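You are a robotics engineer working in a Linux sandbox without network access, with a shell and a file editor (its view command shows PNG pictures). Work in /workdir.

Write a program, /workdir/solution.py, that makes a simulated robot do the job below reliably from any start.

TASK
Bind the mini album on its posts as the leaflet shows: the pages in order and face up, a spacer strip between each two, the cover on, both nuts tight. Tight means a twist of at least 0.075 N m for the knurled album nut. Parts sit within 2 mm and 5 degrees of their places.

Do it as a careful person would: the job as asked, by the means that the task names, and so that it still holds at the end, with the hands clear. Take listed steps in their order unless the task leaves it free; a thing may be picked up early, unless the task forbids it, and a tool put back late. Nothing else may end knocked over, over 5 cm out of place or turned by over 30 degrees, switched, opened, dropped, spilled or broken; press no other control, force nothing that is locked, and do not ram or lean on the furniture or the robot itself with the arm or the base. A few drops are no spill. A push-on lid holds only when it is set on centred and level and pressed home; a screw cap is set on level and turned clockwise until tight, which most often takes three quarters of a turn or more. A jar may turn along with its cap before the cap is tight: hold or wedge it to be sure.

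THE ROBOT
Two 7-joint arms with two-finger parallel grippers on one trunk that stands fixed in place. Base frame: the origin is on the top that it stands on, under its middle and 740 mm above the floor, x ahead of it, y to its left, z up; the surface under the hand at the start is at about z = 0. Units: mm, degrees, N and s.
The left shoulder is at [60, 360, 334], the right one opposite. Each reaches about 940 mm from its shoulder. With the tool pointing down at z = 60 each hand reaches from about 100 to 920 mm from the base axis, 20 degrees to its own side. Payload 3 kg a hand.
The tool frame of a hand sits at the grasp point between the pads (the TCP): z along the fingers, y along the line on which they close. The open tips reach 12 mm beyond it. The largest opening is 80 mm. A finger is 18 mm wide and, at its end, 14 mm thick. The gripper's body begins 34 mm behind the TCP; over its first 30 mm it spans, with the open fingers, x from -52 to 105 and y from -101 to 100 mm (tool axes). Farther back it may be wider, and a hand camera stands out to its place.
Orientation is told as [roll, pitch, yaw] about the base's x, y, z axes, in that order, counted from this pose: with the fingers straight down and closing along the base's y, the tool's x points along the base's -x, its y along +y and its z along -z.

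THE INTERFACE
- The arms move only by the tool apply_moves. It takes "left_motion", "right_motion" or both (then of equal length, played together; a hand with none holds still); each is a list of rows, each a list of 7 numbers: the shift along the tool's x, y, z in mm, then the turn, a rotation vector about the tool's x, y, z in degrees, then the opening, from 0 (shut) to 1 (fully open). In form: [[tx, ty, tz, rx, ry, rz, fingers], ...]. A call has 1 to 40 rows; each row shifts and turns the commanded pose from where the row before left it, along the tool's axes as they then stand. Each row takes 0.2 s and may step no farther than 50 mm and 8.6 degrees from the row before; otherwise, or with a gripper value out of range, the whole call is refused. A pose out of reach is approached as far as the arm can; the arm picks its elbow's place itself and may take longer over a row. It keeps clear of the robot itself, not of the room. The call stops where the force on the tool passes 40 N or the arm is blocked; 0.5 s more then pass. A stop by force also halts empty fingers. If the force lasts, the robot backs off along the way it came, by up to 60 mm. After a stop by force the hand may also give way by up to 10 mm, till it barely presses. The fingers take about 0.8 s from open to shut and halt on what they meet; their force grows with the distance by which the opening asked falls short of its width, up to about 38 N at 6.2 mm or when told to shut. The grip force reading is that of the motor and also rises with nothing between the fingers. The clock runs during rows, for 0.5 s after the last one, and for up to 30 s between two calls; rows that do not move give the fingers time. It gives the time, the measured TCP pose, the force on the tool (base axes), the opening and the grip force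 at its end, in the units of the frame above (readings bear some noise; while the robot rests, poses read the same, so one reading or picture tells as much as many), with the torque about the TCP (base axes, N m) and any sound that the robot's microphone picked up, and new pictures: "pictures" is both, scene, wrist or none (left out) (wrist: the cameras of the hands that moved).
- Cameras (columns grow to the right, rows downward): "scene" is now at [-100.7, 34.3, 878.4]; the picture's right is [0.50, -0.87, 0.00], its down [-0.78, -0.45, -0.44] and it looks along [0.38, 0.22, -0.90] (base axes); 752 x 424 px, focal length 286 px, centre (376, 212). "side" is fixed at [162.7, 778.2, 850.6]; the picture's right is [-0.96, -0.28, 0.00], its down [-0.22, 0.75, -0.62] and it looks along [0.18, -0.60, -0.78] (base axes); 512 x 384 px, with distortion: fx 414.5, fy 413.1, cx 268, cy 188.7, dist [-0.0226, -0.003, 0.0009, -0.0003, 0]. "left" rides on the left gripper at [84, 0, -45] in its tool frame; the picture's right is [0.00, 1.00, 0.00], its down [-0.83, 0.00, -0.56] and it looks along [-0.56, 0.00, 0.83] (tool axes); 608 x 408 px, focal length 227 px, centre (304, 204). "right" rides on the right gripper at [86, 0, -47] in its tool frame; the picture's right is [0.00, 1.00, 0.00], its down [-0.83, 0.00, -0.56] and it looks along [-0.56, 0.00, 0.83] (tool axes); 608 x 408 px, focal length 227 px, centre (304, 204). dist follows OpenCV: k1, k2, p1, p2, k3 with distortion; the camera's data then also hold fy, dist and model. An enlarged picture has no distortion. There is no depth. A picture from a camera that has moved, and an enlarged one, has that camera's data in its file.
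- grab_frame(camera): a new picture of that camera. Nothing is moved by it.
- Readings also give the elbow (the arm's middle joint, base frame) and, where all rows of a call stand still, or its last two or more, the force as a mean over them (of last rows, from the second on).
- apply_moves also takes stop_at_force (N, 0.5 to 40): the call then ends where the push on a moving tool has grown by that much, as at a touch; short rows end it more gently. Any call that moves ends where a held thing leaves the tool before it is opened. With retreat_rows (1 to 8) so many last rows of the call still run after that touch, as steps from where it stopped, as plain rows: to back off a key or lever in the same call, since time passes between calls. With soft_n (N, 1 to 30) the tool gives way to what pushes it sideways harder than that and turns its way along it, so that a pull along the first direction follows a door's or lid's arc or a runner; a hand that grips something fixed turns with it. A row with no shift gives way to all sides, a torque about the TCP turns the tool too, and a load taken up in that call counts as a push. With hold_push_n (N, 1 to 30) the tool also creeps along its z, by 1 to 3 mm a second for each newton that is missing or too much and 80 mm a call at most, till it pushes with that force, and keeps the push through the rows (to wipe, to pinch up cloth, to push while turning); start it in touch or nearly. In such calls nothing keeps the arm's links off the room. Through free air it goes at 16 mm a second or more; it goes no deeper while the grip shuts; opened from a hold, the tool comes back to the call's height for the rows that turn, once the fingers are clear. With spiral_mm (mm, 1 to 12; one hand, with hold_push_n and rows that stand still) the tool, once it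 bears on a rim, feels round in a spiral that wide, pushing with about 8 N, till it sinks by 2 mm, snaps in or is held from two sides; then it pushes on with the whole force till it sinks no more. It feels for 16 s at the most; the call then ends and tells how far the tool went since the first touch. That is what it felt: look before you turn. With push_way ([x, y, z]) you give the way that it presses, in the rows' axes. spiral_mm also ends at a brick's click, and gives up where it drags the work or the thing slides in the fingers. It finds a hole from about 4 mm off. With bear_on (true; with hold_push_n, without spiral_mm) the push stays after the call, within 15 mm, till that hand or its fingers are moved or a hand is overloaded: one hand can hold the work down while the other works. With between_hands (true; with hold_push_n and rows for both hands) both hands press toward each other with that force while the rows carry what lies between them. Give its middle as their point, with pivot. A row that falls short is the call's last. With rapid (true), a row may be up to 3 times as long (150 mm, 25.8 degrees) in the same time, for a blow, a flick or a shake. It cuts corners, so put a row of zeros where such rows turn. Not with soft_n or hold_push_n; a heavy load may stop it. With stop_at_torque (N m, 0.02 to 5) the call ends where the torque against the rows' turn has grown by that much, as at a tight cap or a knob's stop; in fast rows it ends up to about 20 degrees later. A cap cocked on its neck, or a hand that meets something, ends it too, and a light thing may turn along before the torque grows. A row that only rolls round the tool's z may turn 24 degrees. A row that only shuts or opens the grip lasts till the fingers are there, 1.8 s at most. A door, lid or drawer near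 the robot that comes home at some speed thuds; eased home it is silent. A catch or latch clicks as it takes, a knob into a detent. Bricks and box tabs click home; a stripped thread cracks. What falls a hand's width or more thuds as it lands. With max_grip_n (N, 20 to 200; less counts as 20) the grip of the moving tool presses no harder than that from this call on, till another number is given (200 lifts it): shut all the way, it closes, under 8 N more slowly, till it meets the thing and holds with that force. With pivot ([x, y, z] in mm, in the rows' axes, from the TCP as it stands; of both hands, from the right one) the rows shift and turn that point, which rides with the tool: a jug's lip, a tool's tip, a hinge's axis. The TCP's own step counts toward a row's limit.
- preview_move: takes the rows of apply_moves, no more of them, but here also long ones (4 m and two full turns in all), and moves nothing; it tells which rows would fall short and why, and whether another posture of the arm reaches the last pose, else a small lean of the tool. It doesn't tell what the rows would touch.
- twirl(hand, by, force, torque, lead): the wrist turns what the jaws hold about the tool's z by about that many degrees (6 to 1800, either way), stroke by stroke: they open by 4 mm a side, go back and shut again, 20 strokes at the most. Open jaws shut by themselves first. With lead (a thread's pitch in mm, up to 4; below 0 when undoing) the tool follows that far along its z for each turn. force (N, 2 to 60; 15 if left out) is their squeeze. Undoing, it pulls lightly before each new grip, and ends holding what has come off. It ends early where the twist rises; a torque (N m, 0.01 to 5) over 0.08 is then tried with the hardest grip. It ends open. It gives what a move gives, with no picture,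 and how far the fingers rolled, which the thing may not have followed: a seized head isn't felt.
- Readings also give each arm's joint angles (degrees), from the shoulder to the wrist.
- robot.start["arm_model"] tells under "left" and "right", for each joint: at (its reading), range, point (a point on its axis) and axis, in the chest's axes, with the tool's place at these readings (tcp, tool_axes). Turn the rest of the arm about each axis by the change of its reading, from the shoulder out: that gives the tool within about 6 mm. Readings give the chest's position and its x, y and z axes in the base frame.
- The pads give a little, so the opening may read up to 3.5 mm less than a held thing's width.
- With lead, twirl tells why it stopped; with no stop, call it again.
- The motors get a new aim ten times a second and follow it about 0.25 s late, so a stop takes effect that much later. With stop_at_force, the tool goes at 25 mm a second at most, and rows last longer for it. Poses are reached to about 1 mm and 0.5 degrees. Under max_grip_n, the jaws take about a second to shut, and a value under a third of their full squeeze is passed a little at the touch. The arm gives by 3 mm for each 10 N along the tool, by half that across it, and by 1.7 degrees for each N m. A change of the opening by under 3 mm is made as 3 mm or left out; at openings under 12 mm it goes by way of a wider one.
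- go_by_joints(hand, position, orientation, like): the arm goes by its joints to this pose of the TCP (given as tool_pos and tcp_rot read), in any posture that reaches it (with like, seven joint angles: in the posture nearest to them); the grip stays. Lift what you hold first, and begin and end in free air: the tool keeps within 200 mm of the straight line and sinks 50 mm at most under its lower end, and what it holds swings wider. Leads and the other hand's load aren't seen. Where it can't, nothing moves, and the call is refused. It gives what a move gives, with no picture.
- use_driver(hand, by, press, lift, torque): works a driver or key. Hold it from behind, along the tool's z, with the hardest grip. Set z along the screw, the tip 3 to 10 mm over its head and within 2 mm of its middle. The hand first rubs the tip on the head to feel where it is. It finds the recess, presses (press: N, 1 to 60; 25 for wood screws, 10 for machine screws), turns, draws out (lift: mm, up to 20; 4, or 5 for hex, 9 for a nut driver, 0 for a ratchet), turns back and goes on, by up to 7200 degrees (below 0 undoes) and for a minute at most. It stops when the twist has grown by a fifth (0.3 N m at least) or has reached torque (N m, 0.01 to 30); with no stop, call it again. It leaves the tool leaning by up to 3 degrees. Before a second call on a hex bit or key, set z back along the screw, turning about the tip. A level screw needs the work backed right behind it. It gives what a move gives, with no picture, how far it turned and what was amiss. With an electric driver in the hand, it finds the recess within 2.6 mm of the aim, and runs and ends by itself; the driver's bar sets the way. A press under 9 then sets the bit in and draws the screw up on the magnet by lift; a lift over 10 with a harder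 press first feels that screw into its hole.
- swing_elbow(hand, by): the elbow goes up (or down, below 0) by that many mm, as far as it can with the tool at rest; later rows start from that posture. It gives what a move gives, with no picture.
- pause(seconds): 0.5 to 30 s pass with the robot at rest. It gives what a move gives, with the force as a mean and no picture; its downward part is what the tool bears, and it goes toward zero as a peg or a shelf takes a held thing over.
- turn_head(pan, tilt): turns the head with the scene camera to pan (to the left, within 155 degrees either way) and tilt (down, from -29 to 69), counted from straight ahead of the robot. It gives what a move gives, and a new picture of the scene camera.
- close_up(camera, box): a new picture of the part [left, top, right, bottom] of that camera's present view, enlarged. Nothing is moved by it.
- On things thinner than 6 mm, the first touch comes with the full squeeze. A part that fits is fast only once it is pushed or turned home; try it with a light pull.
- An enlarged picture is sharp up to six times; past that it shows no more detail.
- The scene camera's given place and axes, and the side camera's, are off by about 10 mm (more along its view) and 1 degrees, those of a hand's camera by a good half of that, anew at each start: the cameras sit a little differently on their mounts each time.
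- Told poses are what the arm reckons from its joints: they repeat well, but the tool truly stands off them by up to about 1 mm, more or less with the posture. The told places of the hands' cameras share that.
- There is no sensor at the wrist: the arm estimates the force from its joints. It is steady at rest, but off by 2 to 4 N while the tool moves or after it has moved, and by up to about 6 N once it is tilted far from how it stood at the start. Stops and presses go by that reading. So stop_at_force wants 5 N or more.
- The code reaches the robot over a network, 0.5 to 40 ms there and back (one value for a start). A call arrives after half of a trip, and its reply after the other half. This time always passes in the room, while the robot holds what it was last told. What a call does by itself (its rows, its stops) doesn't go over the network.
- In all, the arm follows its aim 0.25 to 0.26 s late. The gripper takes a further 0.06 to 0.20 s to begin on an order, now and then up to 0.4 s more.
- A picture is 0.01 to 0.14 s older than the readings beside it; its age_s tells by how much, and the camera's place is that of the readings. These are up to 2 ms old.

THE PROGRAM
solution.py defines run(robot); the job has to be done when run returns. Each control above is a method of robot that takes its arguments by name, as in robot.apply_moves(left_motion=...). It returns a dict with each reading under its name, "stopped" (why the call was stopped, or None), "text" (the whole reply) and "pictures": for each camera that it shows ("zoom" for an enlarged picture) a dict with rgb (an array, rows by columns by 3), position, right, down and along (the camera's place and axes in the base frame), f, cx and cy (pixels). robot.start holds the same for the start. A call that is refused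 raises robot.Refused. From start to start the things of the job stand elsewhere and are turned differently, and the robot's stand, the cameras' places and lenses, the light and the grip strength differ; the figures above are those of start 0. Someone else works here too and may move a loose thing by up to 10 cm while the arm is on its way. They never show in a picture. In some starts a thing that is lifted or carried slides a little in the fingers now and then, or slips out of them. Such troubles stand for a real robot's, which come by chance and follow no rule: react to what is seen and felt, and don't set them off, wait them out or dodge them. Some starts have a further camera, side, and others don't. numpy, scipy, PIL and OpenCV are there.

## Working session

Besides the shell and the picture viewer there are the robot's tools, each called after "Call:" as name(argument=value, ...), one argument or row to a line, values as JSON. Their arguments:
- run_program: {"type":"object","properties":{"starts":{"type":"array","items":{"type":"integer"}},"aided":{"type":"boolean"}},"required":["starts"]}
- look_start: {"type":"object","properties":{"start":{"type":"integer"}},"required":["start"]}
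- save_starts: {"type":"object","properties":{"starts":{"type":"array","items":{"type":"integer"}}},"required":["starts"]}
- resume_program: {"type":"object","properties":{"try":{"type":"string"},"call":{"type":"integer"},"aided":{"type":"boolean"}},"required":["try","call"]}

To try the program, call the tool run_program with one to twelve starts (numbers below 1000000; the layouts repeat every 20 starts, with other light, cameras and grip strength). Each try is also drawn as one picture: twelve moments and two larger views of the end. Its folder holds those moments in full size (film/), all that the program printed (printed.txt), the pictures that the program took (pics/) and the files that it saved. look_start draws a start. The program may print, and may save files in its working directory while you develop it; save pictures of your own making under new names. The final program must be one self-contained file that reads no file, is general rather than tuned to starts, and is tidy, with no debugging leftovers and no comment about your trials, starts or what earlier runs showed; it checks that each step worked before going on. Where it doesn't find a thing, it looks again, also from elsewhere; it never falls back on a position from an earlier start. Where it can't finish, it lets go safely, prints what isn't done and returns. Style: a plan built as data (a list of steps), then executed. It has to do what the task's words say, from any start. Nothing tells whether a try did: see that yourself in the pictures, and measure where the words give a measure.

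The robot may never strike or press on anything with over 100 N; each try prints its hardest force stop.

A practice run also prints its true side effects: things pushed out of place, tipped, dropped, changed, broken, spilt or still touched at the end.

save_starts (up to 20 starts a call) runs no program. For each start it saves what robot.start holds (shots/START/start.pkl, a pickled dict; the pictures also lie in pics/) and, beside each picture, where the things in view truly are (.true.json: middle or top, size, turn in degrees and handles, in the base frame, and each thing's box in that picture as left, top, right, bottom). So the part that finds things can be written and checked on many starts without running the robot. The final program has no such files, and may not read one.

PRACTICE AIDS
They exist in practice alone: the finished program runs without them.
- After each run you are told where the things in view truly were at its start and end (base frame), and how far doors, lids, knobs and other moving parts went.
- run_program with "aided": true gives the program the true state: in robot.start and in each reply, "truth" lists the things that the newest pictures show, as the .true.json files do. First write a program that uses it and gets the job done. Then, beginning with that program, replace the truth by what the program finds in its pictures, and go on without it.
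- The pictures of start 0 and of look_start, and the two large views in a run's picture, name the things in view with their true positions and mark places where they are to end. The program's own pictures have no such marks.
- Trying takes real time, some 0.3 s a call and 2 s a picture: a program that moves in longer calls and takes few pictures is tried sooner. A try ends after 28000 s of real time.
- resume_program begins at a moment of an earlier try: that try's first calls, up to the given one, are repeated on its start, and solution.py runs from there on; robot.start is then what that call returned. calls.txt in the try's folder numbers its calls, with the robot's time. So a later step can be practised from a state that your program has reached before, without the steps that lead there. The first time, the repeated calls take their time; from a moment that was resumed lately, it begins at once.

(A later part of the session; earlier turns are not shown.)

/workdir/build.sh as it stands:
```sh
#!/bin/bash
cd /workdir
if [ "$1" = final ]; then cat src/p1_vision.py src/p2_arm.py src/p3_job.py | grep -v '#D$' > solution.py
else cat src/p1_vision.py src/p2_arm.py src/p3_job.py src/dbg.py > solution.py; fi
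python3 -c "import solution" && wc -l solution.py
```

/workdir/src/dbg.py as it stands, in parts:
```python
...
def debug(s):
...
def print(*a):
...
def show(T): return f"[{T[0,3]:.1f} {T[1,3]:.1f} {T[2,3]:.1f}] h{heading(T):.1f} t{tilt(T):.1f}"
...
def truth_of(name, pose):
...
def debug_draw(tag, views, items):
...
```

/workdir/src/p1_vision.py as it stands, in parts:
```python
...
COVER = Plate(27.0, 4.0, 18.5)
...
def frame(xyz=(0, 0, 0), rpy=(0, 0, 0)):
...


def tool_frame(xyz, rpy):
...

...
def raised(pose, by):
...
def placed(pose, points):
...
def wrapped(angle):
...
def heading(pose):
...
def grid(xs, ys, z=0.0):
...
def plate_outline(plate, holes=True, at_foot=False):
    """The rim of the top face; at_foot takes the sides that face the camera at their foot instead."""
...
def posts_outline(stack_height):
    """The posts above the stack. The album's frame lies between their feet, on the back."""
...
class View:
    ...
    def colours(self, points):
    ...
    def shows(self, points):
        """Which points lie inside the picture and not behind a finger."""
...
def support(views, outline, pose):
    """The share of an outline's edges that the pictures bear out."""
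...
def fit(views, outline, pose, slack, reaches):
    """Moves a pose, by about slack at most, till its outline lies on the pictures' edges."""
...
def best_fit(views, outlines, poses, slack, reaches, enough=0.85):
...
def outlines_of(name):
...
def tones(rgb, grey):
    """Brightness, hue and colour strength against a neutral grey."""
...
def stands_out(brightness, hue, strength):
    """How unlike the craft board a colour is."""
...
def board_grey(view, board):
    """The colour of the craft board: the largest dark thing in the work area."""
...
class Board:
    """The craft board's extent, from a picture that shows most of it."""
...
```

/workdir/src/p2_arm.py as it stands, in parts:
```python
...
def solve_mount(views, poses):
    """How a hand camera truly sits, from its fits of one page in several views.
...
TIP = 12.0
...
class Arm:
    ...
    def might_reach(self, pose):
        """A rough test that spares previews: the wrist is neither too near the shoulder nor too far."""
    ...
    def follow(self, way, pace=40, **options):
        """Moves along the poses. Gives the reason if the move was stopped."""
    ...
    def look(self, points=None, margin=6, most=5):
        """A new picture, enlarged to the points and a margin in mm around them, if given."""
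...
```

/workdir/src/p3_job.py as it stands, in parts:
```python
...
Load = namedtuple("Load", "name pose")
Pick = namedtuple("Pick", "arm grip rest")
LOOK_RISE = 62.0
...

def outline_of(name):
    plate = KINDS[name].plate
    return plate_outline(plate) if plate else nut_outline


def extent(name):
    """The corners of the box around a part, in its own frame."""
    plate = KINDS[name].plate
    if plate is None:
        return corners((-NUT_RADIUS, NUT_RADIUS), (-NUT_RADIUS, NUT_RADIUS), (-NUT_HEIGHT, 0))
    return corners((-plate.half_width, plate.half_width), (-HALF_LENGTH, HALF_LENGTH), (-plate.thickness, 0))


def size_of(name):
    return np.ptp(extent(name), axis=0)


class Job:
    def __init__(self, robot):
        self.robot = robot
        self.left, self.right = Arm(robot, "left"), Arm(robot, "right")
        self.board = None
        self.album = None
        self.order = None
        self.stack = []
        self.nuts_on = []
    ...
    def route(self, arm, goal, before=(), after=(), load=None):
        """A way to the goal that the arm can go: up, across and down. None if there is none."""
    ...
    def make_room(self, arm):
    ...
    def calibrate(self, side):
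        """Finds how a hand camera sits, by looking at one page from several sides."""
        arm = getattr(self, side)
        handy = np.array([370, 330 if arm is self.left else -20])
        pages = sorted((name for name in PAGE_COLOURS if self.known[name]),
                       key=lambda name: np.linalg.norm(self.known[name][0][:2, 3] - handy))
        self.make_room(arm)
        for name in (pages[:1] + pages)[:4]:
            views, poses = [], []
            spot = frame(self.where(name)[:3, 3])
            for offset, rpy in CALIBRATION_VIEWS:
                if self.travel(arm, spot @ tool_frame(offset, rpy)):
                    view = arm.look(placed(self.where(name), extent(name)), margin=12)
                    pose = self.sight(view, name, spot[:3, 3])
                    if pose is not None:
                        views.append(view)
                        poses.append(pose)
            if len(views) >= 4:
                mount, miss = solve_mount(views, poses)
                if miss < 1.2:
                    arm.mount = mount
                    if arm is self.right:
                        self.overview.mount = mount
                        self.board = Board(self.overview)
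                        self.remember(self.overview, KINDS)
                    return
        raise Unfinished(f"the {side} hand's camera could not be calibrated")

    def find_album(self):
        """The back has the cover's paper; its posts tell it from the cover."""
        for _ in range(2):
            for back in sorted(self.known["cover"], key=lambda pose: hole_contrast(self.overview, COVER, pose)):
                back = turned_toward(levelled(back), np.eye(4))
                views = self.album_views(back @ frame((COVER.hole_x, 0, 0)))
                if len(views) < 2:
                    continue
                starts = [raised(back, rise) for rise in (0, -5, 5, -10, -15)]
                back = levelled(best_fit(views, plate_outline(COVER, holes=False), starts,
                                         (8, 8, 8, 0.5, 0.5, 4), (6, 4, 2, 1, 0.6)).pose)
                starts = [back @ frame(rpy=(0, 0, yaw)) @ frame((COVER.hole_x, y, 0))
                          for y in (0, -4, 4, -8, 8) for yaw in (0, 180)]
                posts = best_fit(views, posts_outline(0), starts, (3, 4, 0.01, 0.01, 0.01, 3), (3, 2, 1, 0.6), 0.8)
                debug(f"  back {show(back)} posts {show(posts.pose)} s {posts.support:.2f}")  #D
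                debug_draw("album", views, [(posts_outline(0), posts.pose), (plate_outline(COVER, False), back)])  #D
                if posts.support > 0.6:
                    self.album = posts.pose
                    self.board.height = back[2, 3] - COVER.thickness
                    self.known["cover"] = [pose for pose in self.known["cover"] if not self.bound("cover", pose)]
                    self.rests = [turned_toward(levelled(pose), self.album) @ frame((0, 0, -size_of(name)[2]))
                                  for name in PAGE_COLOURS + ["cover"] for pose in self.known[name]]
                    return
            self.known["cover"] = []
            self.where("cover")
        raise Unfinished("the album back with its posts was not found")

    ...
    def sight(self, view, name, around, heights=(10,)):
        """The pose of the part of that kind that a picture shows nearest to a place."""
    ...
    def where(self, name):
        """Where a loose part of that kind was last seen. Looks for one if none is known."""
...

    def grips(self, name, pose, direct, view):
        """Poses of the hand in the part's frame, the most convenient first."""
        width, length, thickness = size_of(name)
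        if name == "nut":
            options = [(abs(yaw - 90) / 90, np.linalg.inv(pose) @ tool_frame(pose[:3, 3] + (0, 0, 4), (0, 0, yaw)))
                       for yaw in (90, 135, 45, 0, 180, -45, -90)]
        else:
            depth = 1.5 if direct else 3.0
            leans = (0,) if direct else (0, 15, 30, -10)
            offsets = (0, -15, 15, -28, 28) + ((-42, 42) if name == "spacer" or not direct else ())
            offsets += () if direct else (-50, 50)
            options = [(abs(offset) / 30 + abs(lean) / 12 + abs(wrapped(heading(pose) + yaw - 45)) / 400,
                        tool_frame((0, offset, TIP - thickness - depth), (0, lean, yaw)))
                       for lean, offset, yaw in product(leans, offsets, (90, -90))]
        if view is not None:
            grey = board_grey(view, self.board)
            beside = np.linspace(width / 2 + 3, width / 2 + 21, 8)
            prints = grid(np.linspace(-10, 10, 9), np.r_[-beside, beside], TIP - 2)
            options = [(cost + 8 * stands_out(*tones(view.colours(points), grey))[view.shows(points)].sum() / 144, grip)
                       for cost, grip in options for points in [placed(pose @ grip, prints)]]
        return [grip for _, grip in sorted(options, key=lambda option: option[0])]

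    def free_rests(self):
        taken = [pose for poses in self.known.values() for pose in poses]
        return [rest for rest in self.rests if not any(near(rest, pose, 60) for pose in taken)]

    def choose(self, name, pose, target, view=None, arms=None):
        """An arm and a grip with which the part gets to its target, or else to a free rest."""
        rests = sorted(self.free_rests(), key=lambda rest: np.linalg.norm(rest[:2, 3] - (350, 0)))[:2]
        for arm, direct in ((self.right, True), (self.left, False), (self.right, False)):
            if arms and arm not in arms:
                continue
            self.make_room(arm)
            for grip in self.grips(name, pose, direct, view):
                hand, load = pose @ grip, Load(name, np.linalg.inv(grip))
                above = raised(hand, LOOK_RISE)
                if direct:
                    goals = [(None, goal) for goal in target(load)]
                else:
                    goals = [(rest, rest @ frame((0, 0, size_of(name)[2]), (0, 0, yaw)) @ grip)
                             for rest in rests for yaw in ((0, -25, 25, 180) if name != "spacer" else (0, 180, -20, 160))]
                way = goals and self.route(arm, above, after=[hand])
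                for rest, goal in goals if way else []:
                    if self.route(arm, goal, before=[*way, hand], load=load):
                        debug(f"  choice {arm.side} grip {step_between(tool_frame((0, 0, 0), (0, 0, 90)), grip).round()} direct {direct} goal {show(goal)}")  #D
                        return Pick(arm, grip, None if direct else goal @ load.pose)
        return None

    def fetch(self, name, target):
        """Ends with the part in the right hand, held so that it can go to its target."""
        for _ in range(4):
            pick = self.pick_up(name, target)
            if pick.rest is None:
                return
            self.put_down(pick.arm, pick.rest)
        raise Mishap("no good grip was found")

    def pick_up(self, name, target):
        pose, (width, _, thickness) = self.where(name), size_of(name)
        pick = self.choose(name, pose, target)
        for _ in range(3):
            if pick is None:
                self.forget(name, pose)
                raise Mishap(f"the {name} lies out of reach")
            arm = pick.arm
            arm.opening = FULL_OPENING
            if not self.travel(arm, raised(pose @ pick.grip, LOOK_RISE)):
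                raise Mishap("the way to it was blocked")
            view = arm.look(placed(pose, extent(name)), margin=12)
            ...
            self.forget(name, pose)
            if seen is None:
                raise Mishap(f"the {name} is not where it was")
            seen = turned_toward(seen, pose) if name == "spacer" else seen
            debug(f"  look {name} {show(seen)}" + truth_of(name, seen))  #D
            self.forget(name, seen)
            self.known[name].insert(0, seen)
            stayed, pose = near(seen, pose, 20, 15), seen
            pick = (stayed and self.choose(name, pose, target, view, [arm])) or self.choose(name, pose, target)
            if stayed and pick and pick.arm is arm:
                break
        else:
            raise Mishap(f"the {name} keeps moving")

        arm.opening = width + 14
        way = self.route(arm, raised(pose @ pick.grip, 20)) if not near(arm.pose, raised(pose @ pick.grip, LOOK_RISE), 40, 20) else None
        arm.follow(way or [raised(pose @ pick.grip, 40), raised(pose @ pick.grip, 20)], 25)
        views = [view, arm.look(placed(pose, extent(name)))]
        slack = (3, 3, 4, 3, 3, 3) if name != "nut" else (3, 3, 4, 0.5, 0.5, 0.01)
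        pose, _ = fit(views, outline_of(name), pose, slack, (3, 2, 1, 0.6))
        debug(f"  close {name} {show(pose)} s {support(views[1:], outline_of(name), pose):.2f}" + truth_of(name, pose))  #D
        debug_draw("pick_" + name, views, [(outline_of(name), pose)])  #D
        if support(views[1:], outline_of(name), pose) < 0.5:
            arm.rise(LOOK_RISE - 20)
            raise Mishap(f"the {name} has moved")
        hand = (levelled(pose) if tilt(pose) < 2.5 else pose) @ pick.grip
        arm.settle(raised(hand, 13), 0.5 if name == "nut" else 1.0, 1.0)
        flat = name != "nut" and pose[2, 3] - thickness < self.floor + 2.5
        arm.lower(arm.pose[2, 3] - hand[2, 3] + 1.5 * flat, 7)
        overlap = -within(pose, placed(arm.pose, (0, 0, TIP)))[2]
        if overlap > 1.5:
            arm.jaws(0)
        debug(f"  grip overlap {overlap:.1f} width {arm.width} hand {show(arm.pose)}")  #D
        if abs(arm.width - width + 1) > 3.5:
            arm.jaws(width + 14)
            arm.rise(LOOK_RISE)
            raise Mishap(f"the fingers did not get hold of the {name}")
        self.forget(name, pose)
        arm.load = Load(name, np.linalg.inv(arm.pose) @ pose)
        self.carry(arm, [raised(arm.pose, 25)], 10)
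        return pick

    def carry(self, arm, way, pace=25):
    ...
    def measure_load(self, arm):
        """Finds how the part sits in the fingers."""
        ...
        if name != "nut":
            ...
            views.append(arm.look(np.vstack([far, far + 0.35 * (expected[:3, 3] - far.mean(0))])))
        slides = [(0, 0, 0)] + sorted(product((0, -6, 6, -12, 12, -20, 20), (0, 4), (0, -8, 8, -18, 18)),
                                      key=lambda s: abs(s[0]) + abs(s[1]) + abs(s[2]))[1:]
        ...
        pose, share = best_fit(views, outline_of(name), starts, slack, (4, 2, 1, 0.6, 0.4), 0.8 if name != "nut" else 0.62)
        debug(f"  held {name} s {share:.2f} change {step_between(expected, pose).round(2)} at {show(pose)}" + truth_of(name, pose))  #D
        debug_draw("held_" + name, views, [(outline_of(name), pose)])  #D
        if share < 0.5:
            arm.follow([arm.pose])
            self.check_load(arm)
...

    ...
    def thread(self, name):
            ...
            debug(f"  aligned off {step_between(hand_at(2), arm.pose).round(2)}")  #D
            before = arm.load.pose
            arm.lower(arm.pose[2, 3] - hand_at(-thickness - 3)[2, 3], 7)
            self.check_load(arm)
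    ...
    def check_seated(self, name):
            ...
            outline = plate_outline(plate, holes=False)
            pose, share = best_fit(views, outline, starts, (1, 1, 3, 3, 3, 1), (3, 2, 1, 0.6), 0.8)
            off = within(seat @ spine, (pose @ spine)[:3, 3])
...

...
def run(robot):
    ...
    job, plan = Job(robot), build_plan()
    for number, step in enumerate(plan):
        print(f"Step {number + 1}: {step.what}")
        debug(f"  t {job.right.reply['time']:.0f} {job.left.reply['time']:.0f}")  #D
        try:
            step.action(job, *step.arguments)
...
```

```bash
cd /workdir && python3 - <<'E'
s=open('src/p3_job.py').read()
def rep(a,b,n=1):
    global s
    assert s.count(a)>=1,a
    s=s.replace(a,b)
def between(a,b,new):
    global s
    i=s.index(a); j=s.index(b,i); s=s[:i]+new+s[j:]
between('def outline_of(name):','def extent(name):','')
rep('''                    pose = self.sight(view, name, spot[:3, 3])
                    if pose is not None:
                        views.append(view)
                        poses.append(pose)
            if len(views) >= 4:
                mount, miss = solve_mount(views, poses)
                if miss < 1.2:
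''','''                    pose = self.sight(view, name, spot[:3, 3], (spot[2, 3] - self.floor,))
                    if pose is not None:
                        views.append(view)
                        poses.append(pose)
            self.known[name] = poses[-1:]
            if len(views) >= 4:
                mount, miss, doubt = solve_mount(views, poses)
                if miss < 1.2 and doubt < 1:
''')
rep("view = arm.look(placed(self.where(name), extent(name)), margin=12)","view = arm.look(placed(page, extent(name)), margin=12)")
rep('''            spot = frame(self.where(name)[:3, 3])
''','''            page = self.where(name)
            spot = frame(page[:3, 3])
''')
rep("best_fit(views, plate_outline(COVER, holes=False), starts,","best_fit(views, [plate_outline(COVER, holes=False)], starts,")
rep("best_fit(views, posts_outline(0), starts,","best_fit(views, [posts_outline(0)], starts,")
rep("best_fit(views, outline, starts, (1, 1, 3","best_fit(views, [outline], starts, (1, 1, 3")
between('    def grips(self','    def free_rests','''    def grips(self, name, pose, direct, view):
        """Named poses of the hand in the part's frame, the most convenient first."""
        width, _, thickness = size_of(name)
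        if name == "nut":
            options = [(abs(yaw - 90) / 90, yaw, np.linalg.inv(pose) @ tool_frame(pose[:3, 3] + (0, 0, 4), (0, 0, yaw)))
                       for yaw in (90, 135, 45, 0, 180, -45, -90)]
        else:
            depth = 1.5 if direct else 3.0
            leans = (0,) if direct else (0, 15, 30, -10)
            offsets = (0, -15, 15, -28, 28) + ((-42, 42) if name == "spacer" or not direct else ())
            offsets += () if direct else (-50, 50)
            options = [(abs(offset) / 30 + abs(lean) / 12 + abs(wrapped(heading(pose) + yaw - 45)) / 400, (lean, offset, yaw),
                        tool_frame((0, offset, TIP - thickness - depth), (0, lean, yaw)))
                       for lean, offset, yaw in product(leans, offsets, (90, -90))]
        if view is not None:
            grey = board_grey(view, self.board)
            beside = np.linspace(width / 2 + 3, width / 2 + 21, 8)
            prints = grid(np.linspace(-10, 10, 9), np.r_[-beside, beside], TIP - 2)
            options = [(cost + 8 * stands_out(*tones(view.colours(points), grey))[view.shows(points)].sum() / 144, label, grip)
                       for cost, label, grip in options for points in [placed(pose @ grip, prints)]]
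        return [option[1:] for option in sorted(options, key=lambda option: option[0])]

''')
between('    def choose(self','    def fetch(','''    def choose(self, name, pose, target, failed, view=None):
        """An arm and a grip with which the part gets to its target, or else to a free rest.

        Grips that turn out not to work are added to the set of failed ones.
        """
        rests = sorted(self.free_rests(), key=lambda rest: np.linalg.norm(rest[:2, 3] - (350, 0)))[:2]
        for arm, direct in ((self.right, True), (self.left, False), (self.right, False)):
            for label, grip in self.grips(name, pose, direct, view):
                hand, load = pose @ grip, Load(name, np.linalg.inv(grip))
                above = raised(hand, LOOK_RISE)
                if direct:
                    goals = target(load)
                else:
                    goals = [rest @ frame((0, 0, size_of(name)[2]), (0, 0, yaw)) @ grip
                             for rest in rests for yaw in ((0, -25, 25, 180) if name != "spacer" else (0, 180, -20, 160))]
                goals = [goal for goal in goals if arm.might_reach(goal)]
                if (arm, direct, label) in failed or not (goals and arm.might_reach(hand) and arm.might_reach(above)):
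                    continue
                self.make_room(arm)
                way = self.route(arm, above, after=[hand])
                for goal in goals if way else []:
                    if self.route(arm, goal, before=[*way, hand], load=load):
                        debug(f"  choice {arm.side} grip {label} direct {direct} goal {show(goal)}")  #D
                        return Pick(arm, grip, None if direct else goal @ load.pose)
                failed.add((arm, direct, label))
        return None

''')
rep('''        pick = self.choose(name, pose, target)
        for _''','''        failed = set()
        pick = self.choose(name, pose, target, failed)
        for _''')
rep('''            pick = (stayed and self.choose(name, pose, target, view, [arm])) or self.choose(name, pose, target)
''','''            failed = failed if stayed else set()
            pick = self.choose(name, pose, target, failed, view)
''')
rep('''        pose, _ = fit(views, outline_of(name), pose, slack, (3, 2, 1, 0.6))
        debug(f"  close {name} {show(pose)} s {support(views[1:], outline_of(name), pose):.2f}" + truth_of(name, pose))  #D
        debug_draw("pick_" + name, views, [(outline_of(name), pose)])  #D
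        if support(views[1:], outline_of(name), pose) < 0.5:
''','''        pose, _ = best_fit(views, outlines_of(name), [pose], slack, (3, 2, 1, 0.6))
        debug(f"  close {name} {show(pose)} s {max(support(views[1:], o, pose) for o in outlines_of(name)):.2f}" + truth_of(name, pose))  #D
        debug_draw("pick_" + name, views, [(outlines_of(name)[0], pose)])  #D
        if max(support(views[1:], outline, pose) for outline in outlines_of(name)) < 0.5:
''')
rep("arm.load = Load(name, np.linalg.inv(arm.pose) @ pose)\n        self.carry(arm, [raised(arm.pose, 25)], 10)","arm.load = Load(name, between_pads(name, np.linalg.inv(arm.pose) @ pose))\n        self.carry(arm, [raised(arm.pose, 25)], 10)")
rep('[(outline_of(name), pose)]','[(outlines_of(name)[0], pose)]')
between('        slides = [(0, 0, 0)]','        debug(f"  held','''        slides = sorted(product((0, -7, 7, -15, 15), (0, -2.5, 2.5), (0, -6, 6, -14, 14)),
                        key=lambda slide: np.abs(slide) @ (1, 2, 1))
        starts = [arm.pose @ frame((x, 0, TIP - 3 + z), (0, pitch, 0)) @ frame((0, 0, 3 - TIP)) @ arm.load.pose
                  for x, z, pitch in slides]
        slack = (5, 5, 3, 8, 8, 5) if name != "nut" else (3, 3, 3, 5, 5, 0.01)
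        rough = best_fit(views, outlines_of(name), starts, slack, (4, 2, 1, 0.6, 0.4), 0.85 if name != "nut" else 0.7)
        pose, share = max(rough, best_fit(views, outlines_of(name), [rough.pose], slack, (3, 2, 1, 0.6, 0.4)),
                          key=lambda result: result.support)
''')
rep("        if share < 0.5:\n            arm.follow([arm.pose])","        if share < (0.7 if name != \"nut\" else 0.5):\n            arm.follow([arm.pose])")
rep("            before = arm.load.pose\n","")
rep('''def size_of(name):
    return np.ptp(extent(name), axis=0)
''','''def size_of(name):
    return np.ptp(extent(name), axis=0)


def between_pads(name, pose):
    """A part's pose in the tool's axes, centred and squared as the shutting pads leave it."""
    across = pose[:3, 0] if name != "nut" else np.cross(pose[:3, 2], np.cross((0, 1, 0), pose[:3, 2]))
    turn = np.eye(4)
    turn[:3, :3] = Rotation.from_rotvec(np.cross(across, (0, np.sign(across[1]), 0))).as_matrix()
    pose = turn @ pose
    return frame((0, -pose[1, 3], 0)) @ pose
''')
rep('''    for number, step in enumerate(plan):
        print(f"Step {number + 1}: {step.what}")
''','''    for number, step in enumerate(plan):
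        if debug_checkpoint(job, number): continue  #D
        print(f"Step {number + 1}: {step.what}")
''')
open('src/p3_job.py','w').write(s)

s=open('src/dbg.py').read()
s+='''
RESUME = None
def debug_checkpoint(job, number):
    keys = ('board', 'album', 'order', 'stack', 'nuts_on', 'known', 'rests')
    if RESUME:
        if number < RESUME[1]: return True
        if number == RESUME[1]:
            d = pickle.loads(__import__('base64').b64decode(RESUME[2]))
            b = Board.__new__(Board); b.__dict__.update(d['board']); d['board'] = b
            for k in keys: setattr(job, k, d[k])
            for a in (job.left, job.right): a.mount, a.parked = d[a.side]
    if job.board is not None:
        d = {k: getattr(job, k) for k in keys}; d['board'] = dict(job.board.__dict__)
        for a in (job.left, job.right): d[a.side] = a.mount, a.parked
        d['time'] = max(job.left.reply['time'], job.right.reply['time'])
        pickle.dump(d, open(f'ck{number + 1:02d}.pkl', 'wb'))
    return False
'''
open('src/dbg.py','w').write(s)
E
grep -n "outline_of" src/*.py; ./build.sh; head -5 runs/011_start1/calls.txt; tail -3 runs/011_start1/calls.txt | cut -c1-200
```

```text
1471 solution.py
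1 1.4 s apply_moves
2 3.4 s apply_moves
3 3.5 s preview_move
4 6.4 s apply_moves
5 6.4 s preview_move
1992 939.8 s preview_move
1993 939.8 s preview_move
1994 944.9 s apply_moves
```

Call:
run_program(
  starts=[1],
  aided=true,
)

```text
start 1: the program ran to its end; ended at 1115 s after 1037 calls; force stops 0; side effects: none; picture: runs/012_start1/film.png
truly, at the start (base frame, mm): blue album page middle [340.0, -20.0, 18.0], turned -90.0 degrees; spacer strip middle [335.0, 465.0, 16.0], turned 0.0 degrees; pink album page middle [255.0, 360.0, 18.0], turned -90.0 degrees; spacer strip middle [335.0, -125.0, 16.0], turned 0.0 degrees; green album page middle [425.0, 360.0, 18.0], turned -90.0 degrees; spacer strip middle [335.0, 515.0, 16.0], turned 0.0 degrees; yellow album page middle [255.0, -20.0, 18.0], turned -90.0 degrees; spacer strip middle [335.0, -175.0, 16.0], turned 0.0 degrees; purple album page middle [340.0, 360.0, 16.0], turned -90.0 degrees; rose-print album cover middle [425.0, -20.0, 16.0], turned -90.0 degrees; knurled album nut middle [380.0, 210.0, 12.0], turned -90.0 degrees; knurled album nut middle [365.0, 141.0, 12.0], turned 16.0 degrees; mini album leaflet middle [608.0, 152.0, 133.0], turned -90.0 degrees; keepsake lid middle [590.0, -450.0, 19.0], turned -90.0 degrees; grey craft board middle [350.0, 170.0, 7.0], turned -90.0 degrees; keepsake box middle [345.0, -450.0, 24.0], turned -90.0 degrees
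truly, at the end (base frame, mm): blue album page middle [280.0, 170.0, 15.0], turned -89.0 degrees; spacer strip middle [298.0, 171.0, 30.0], turned 91.0 degrees; pink album page middle [280.0, 170.0, 22.0], turned -89.0 degrees; spacer strip middle [299.0, 171.0, 37.0], turned 91.0 degrees; green album page middle [280.0, 170.0, 29.0], turned -89.0 degrees; spacer strip middle [298.0, 171.0, 23.0], turned 91.0 degrees; yellow album page middle [280.0, 170.0, 36.0], turned -89.0 degrees; spacer strip middle [298.0, 170.0, 16.0], turned 91.0 degrees; purple album page middle [281.0, 170.0, 41.0], turned -90.0 degrees; rose-print album cover middle [281.0, 170.0, 44.0], turned -90.0 degrees; knurled album nut middle [298.0, 210.0, 53.0], turned -135.0 degrees; knurled album nut middle [299.0, 130.0, 53.0], turned 12.0 degrees; keepsake box middle [345.0, -450.0, 24.0], turned -90.0 degrees; napkin middle [549.0, 785.0, 25.0], its own corners [[580.0, 877.0, 2.0], [527.0, 819.0, 10.0], [568.0, 668.0, 0.0], [619.0, 694.0, 48.0]], 18% lying open; keepsake lid middle [590.0, -450.0, 19.0], turned -90.0 degrees
The leaflet's order: blue, pink, green, yellow, purple
  Trying again: the nut has shifted in the fingers
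  Trying again: the nut has shifted in the fingers
  Trying again: the nut has shifted in the fingers
  Trying again: the nut has shifted in the fingers
  Trying again: the nut has shifted in the fingers
  Trying again: the nut has shifted in the fingers
  Trying again: the nut has shifted in the fingers
  Trying again: the nut has shifted in the fingers
  Trying again: the nut has shifted in the fingers
The album is bound.
```

```bash
cd /workdir; grep -v "    view\|    drawn" runs/012_start1/log.txt | cut -c1-230 | sed -n 1,140p
```

```text
Step 1: draw the hands back   [0s]
  t 0 0
Step 2: find the board and the parts   [4s]
  t 3 6
  seen blue: [343.3 -19.8 21.3] h-0.3 t0.7
  seen pink: [260.1 359.2 23.4] h-0.0 t1.7
  seen green: [430.4 362.1 17.7] h-0.3 t0.6
  seen yellow: [258.9 -18.4 24.6] h-0.2 t0.6
  seen purple: [344.4 360.0 20.3] h-0.1 t0.1
  seen cover: [429.1 -20.7 21.5] h-0.0 t0.2 | [283.6 170.9 16.1] h0.0 t2.6
  seen spacer: [337.6 -174.4 23.7] h-90.1 t1.9 | [339.8 514.2 21.4] h-90.4 t0.6 | [339.8 464.5 21.4] h-90.1 t0.8 | [337.9 -124.2 23.9] h-90.7 t2.7
  seen nut: [370.6 141.9 10.8] h0.0 t0.3 | [385.8 212.6 12.0] h0.0 t0.2
  board [ 208. -216.] [504. 560.]
Step 3: read the leaflet   [12s]
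  t 10 6
  leaflet blue 69 252 0.29 0.14
  leaflet pink 73 378 0.29 0.13
  leaflet green 129 196 0.23 0.10
  leaflet yellow 129 310 0.67 0.29
  leaflet purple 128 424 0.30 0.11
The leaflet's order: blue, pink, green, yellow, purple   [17s]
Step 4: calibrate the right camera   [17s]
  t 18 6
  mount [-1.82 -3.75  3.23  0.18  0.35 -0.07] page [340.5 -19.9 17.3] h-0.1 t0.2 miss [0.24 0.21 0.16 0.37 0.16 0.2  0.37 0.16 0.41] doubt 0.17
  seen blue: [339.3 -19.4 16.6] h-0.1 t0.5
  seen pink: [255.3 359.4 21.2] h0.1 t1.5
  seen green: [425.5 362.6 15.0] h-0.1 t0.2
  seen yellow: [254.9 -18.3 20.2] h-0.0 t0.7
  seen purple: [339.6 360.3 17.8] h-0.0 t0.4
  seen cover: [425.1 -20.2 16.5] h0.1 t0.2 | [279.1 171.2 12.9] h0.1 t2.5
  seen spacer: [333.9 -174.1 18.1] h-90.0 t1.6 | [334.7 514.5 19.9] h-90.3 t1.0 | [334.7 464.8 19.6] h-90.0 t1.1 | [334.2 -123.8 18.6] h-90.6 t2.5
  seen nut: [365.6 142.1 10.7] h0.0 t0.4 | [380.6 212.1 12.1] h0.0 t0.2
Step 5: calibrate the left camera   [49s]
  t 49 6
  mount [-3.74  2.96  3.64  0.2   0.2   0.09] page [340.4 359.3 17.3] h-0.0 t0.3 miss [0.51 0.2  0.09 0.25 0.15 0.19 0.26] doubt 0.20
Step 6: find the posts   [75s]
  t 60 82
  back [280.8 170.5 12.0] h0.0 t0.0 posts [299.3 170.6 12.0] h0.0 t0.0 s 0.84
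Step 7: put on page 1   [84s]
  t 95 88
  choice right grip (0, 0, 90) direct True goal [280.8 170.6 24.5] h90.0 t0.0
  look blue [340.6 -19.4 17.8] h-0.0 t0.3  TRUE [340.0, -20.0, 18.0] y-90.0 t0 z[14.0, 21.0]
  choice right grip (0, 0, 90) direct True goal [280.8 170.6 24.5] h90.0 t0.0
  close blue [340.8 -19.4 17.7] h-0.0 t0.3 s 1.00  TRUE [340.0, -20.0, 18.0] y-90.0 t0 z[14.0, 21.0]
  grip overlap 4.6 width 52.8 hand [340.7 -19.6 25.1] h90.0 t0.4
  held blue s 0.97 change [-0.01  0.7   0.25  0.06  0.2   0.02] at [281.1 171.2 66.6] h0.0 t0.2  TRUE [280.0, 170.0, 66.0] y-90.0 t0 z[63.0, 70.0]
  aligned off [-0.17 -0.26  0.08  0.    0.06 -0.  ]
  held blue s 0.89 change [ 0.17 -0.49 -0.1   0.01  0.04  0.06] at [282.0 169.9 51.6] h0.1 t0.2  TRUE [281.0, 169.0, 51.0] y-90.0 t0 z[48.0, 55.0]
  engaged [[1.3, -40.7, 36.6], [1.2, 39.3, 36.4]] F [1.1, -1.9, -1.5]
    stopped right [282.1 169.1 55.2] h90.0 t0.4 w 52.8: stopped in row 3 (right hand): the force on the tool changed by as much as was asked; the commanded pose now l
  lowered gap 32.9 F [0.3, -2.2, 0.1]
    stopped right [281.8 170.0 55.2] h89.9 t0.7 w 52.8: stopped in row 3 (right hand): the force on the tool changed by as much as was asked; the commanded pose now l
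  lowered gap 32.9 F [-0.4, -1.8, 1.1]
    stopped right [281.8 170.0 55.1] h89.9 t0.6 w 52.8: stopped in row 4 (right hand): the force on the tool changed by as much as was asked; the commanded pose now l
  lowered gap 32.8 F [-0.6, -1.3, 1.9]
  posts [299.7 170.7 12.0] h-0.1 t0.0 s 0.90  TRUE [280.0, 170.0, 30.0] y-90.0 t0 z[6.0, 53.0]
  top blue s 0.97 off [-0.07 -0.23 29.53] tilt 16.6  TRUE [280.0, 170.0, 39.0] y-90.0 t17 z[28.0, 50.0]
    stopped right [305.4 171.0 26.8] h90.0 t0.1 w 0.0: stopped in row 16 (right hand): the force on the tool changed by as much as was asked; the commanded pose now 
  posts [299.6 170.8 12.0] h-0.0 t0.0 s 0.90  TRUE [280.0, 170.0, 30.0] y-90.0 t0 z[6.0, 53.0]
  top blue s 0.96 off [ 0.16 -0.27 -0.14] tilt 0.3  TRUE [281.0, 170.0, 15.0] y-90.0 t0 z[11.0, 18.0]
Step 8: put on spacer 1   [126s]
  t 131 88
  choice right grip (0, 0, 90) direct True goal [299.6 170.8 27.5] h90.0 t0.0
  look spacer [335.4 -174.3 19.2] h-90.0 t0.8  TRUE [335.0, -175.0, 16.0] y0.0 t0 z[14.0, 18.0]
  choice right grip (0, 0, 90) direct True goal [299.6 170.8 27.5] h90.0 t0.0
  close spacer [335.6 -174.5 18.5] h-90.0 t0.6 s 0.99  TRUE [335.0, -175.0, 16.0] y0.0 t0 z[14.0, 18.0]
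  grip overlap 5.3 width 15.8 hand [335.3 -174.7 25.2] h0.0 t0.2
  held spacer s 0.89 change [ 0.18  0.26  0.54  0.09  0.3  -0.06] at [298.5 171.0 68.6] h0.1 t0.3  TRUE [298.0, 171.0, 66.0] y90.0 t0 z[63.0, 68.0]
  aligned off [ 0.09  0.2  -0.03 -0.5  -0.19  0.06]
  held spacer s 0.81 change [ 0.09  0.01  0.04 -0.01  0.09  0.2 ] at [299.6 170.1 51.8] h0.1 t0.6  TRUE [299.0, 170.0, 49.0] y90.0 t1 z[46.0, 51.0]
  engaged [[-0.0, -40.6, 35.6], [-0.2, 39.4, 35.9]] F [1.1, -1.1, 1.2]
    stopped right [299.3 170.0 54.1] h90.1 t0.3 w 15.8: stopped in row 4 (right hand): the force on the tool changed by as much as was asked; the commanded pose now l
  lowered gap 29.0 F [0.2, -0.5, 0.4]
    stopped right [299.8 169.6 30.8] h90.0 t0.3 w 15.8: stopped in row 11 (right hand): the force on the tool changed by as much as was asked; the commanded pose now 
  lowered gap 5.7 F [0.6, -0.3, 2.7]
  posts [299.1 170.9 12.0] h0.1 t0.0 s 0.86  TRUE [280.0, 170.0, 30.0] y-90.0 t0 z[6.0, 53.0]
  top spacer s 0.87 off [-0.77 -0.48 -0.6 ] tilt 0.5  TRUE [298.0, 170.0, 16.0] y90.0 t0 z[14.0, 18.0]
Step 9: put on page 2   [174s]
  t 169 88
  choice left grip (30, 42, 90) direct False goal [339.4 22.6 22.6] h89.9 t30.0
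  look pink [255.2 359.6 17.6] h0.1 t0.4  TRUE [255.0, 360.0, 18.0] y-90.0 t0 z[14.0, 21.0]
  choice left grip (30, 50, 90) direct False goal [339.4 30.6 22.6] h89.9 t30.0
  close pink [255.2 359.7 17.5] h0.1 t0.1 s 0.95  TRUE [255.0, 360.0, 18.0] y-90.0 t0 z[14.0, 21.0]
  grip overlap 4.6 width 53.2 hand [254.9 410.0 23.4] h90.0 t29.8
  held pink s 0.99 change [ 0.72  0.4  -0.39 -0.34  0.15 -0.07] at [341.3 -19.1 43.4] h-0.1 t0.6  TRUE [341.0, -19.0, 44.0] y-90.0 t0 z[40.0, 48.0]
    stopped left [338.9 31.3 23.3] h90.0 t29.8 w 53.2: stopped in row 7 (left hand): the force on the tool changed by as much as was asked; the commanded pose now li
  choice right grip (0, 0, 90) direct True goal [280.6 170.8 31.5] h90.1 t0.0
  look pink [339.9 -18.6 18.0] h-0.2 t0.2  TRUE [339.0, -19.0, 18.0] y-90.0 t0 z[14.0, 21.0]
  choice right grip (0, 0, 90) direct True goal [280.6 170.8 31.5] h90.1 t0.0
  close pink [339.9 -18.5 17.9] h-0.2 t0.2 s 1.00  TRUE [339.0, -19.0, 18.0] y-90.0 t0 z[14.0, 21.0]
  grip overlap 4.1 width 52.8 hand [339.5 -18.4 25.7] h89.5 t0.3
  held pink s 1.00 change [ 0.09  0.23 -0.37 -0.11  0.46  0.27] at [280.2 171.8 68.0] h0.6 t0.4  TRUE [279.0, 171.0, 68.0] y-89.0 t0 z[64.0, 72.0]
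  aligned off [-0.26  0.03  0.    0.14 -0.11  0.06]
  held pink s 0.95 change [ 0.01  0.23  0.37  0.06 -0.08 -0.04] at [281.0 171.0 52.1] h0.0 t0.3  TRUE [280.0, 170.0, 52.0] y-90.0 t0 z[48.0, 56.0]
  engaged [[0.3, -39.8, 37.0], [0.5, 40.2, 37.3]] F [0.1, -0.2, -0.5]
  lowered gap 0.5 F [0.4, -1.2, 4.2]
  posts [299.7 170.8 12.0] h0.1 t0.0 s 0.86  TRUE [280.0, 170.0, 30.0] y-90.0 t0 z[6.0, 53.0]
  top pink s 0.94 off [ 0.77  0.28 -0.09] tilt 0.3  TRUE [281.0, 170.0, 22.0] y-90.0 t0 z[18.0, 25.0]
Step 10: put on spacer 2   [244s]
  t 232 202
  choice left grip (0, 0, 90) direct False goal [339.3 -19.4 22.6] h89.9 t0.0
  look spacer [335.3 513.8 18.9] h-90.0 t1.1  TRUE [335.0, 515.0, 16.0] y0.0 t0 z[14.0, 18.0]
  choice left grip (0, 0, 90) direct False goal [339.3 -19.4 22.6] h89.9 t0.0
  close spacer [335.4 513.9 18.7] h-90.0 t0.8 s 0.99  TRUE [335.0, 515.0, 16.0] y0.0 t0 z[14.0, 18.0]
  grip overlap 6.8 width 16.0 hand [336.0 514.3 23.8] h-0.4 t0.2
  held spacer s 0.97 change [ 0.81 -0.71 -0.03  0.44 -0.11  0.22] at [341.1 -20.3 42.2] h0.2 t0.5  TRUE [341.0, -20.0, 40.0] y90.0 t1 z[37.0, 43.0]
    stopped left [338.1 -18.7 23.7] h89.5 t0.1 w 16.0: stopped in row 6 (left hand): the force on the tool changed by as much as was asked; the commanded pose now li
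  choice right grip (0, 0, 90) direct True goal [299.7 170.8 34.5] h90.1 t0.0
  look spacer [340.0 -18.4 19.3] h-0.3 t0.5  TRUE [339.0, -19.0, 16.0] y90.0 t0 z[14.0, 18.0]
  choice right grip (0, 0, 90) direct True goal [299.7 170.8 34.5] h90.1 t0.0
  close spacer [339.9 -18.5 19.6] h-0.3 t1.2 s 0.99  TRUE [339.0, -19.0, 16.0] y90.0 t0 z[14.0, 18.0]
  grip overlap 5.5 width 15.8 hand [340.1 -18.5 26.0] h89.8 t0.4
  held spacer s 0.94 change [-0.01  0.54 -0.92  0.3   0.34  0.2 ] at [300.5 171.0 66.1] h0.0 t0.5  TRUE [299.0, 171.0, 63.0] y90.0 t0 z[61.0, 66.0]
  aligned off [-0.12 -0.14  0.18 -0.04 -0.24  0.07]
  held spacer s 0.92 change [ 0.08 -0.18  0.62  0.06 -0.1  -0.1 ] at [299.2 171.0 52.0] h0.2 t0.3  TRUE [298.0, 170.0, 49.0] y90.0 t0 z[47.0, 51.0]
  engaged [[-0.3, -39.8, 35.9], [-0.5, 40.2, 35.9]] F [1.9, -1.0, 0.7]
    stopped right [299.3 170.6 38.3] h90.1 t0.7 w 15.8: stopped in row 10 (right hand): the force on the tool changed by as much as was asked; the commanded pose now 
  lowered gap 5.5 F [0.0, 0.1, 1.3]
  posts [299.0 170.5 12.0] h0.1 t0.0 s 0.82  TRUE [280.0, 170.0, 30.0] y-90.0 t0 z[6.0, 53.0]
  top spacer s 0.91 off [-0.28  0.    0.62] tilt 0.5  TRUE [299.0, 170.0, 23.0] y90.0 t0 z[21.0, 25.0]
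Step 11: put on page 3   [318s]
  t 301 272
  choice right grip (0, -15, 90) direct True goal [280.6 155.5 38.5] h90.1 t0.0
  look green [425.6 360.3 17.7] h0.0 t0.3  TRUE [425.0, 360.0, 18.0] y-90.0 t0 z[14.0, 21.0]
  choice right grip (0, -15, 90) direct True goal [280.6 155.5 38.5] h90.1 t0.0
  close green [425.7 360.4 17.2] h0.1 t0.4 s 0.98  TRUE [425.0, 360.0, 18.0] y-90.0 t0 z[14.0, 21.0]
  grip overlap 5.7 width 52.8 hand [425.7 345.2 23.8] h90.1 t0.1
  held green s 0.99 change [ 0.02  0.22  0.2  -0.02  0.24  0.1 ] at [280.5 171.0 68.0] h0.1 t0.4  TRUE [280.0, 170.0, 68.0] y-90.0 t0 z[64.0, 72.0]
  aligned off [-0.05  0.49 -0.23  0.16 -0.08 -0.06]
  held green s 0.88 change [-0.25 -0.04  0.13  0.04  0.03 -0.01] at [280.3 170.1 51.9] h0.2 t0.3  TRUE [279.0, 169.0, 52.0] y-90.0 t0 z[48.0, 56.0]
  engaged [[-0.2, -40.4, 36.9], [-0.3, 39.6, 37.0]] F [1.8, -1.3, 0.1]
    stopped right [280.1 154.9 54.3] h90.1 t0.4 w 52.8: stopped in row 4 (right hand): the force on the tool changed by as much as was asked; the commanded pose now l
  lowered gap 19.0 F [0.1, -1.2, 1.5]
    stopped right [280.6 155.0 54.0] h90.0 t0.6 w 52.8: stopped in row 3 (right hand): the force on the tool changed by as much as was asked; the commanded pose now l
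  lowered gap 18.7 F [0.8, -1.8, 1.0]
    stopped right [281.3 155.4 53.8] h89.8 t0.4 w 52.8: stopped in row 4 (right hand): the force on the tool changed by as much as was asked; the commanded pose now l
  lowered gap 18.5 F [1.1, -2.4, 1.0]
  posts [299.3 171.0 12.0] h0.1 t0.0 s 0.93  TRUE [280.0, 170.0, 30.0] y-90.0 t0 z[6.0, 53.0]
  top green s 0.97 off [-0.11  0.21 15.36] tilt 15.9  TRUE [280.0, 170.0, 39.0] y-90.0 t16 z[28.0, 50.0]
  posts [299.6 171.2 12.0] h0.1 t0.0 s 0.91  TRUE [280.0, 170.0, 30.0] y-90.0 t0 z[6.0, 53.0]
```

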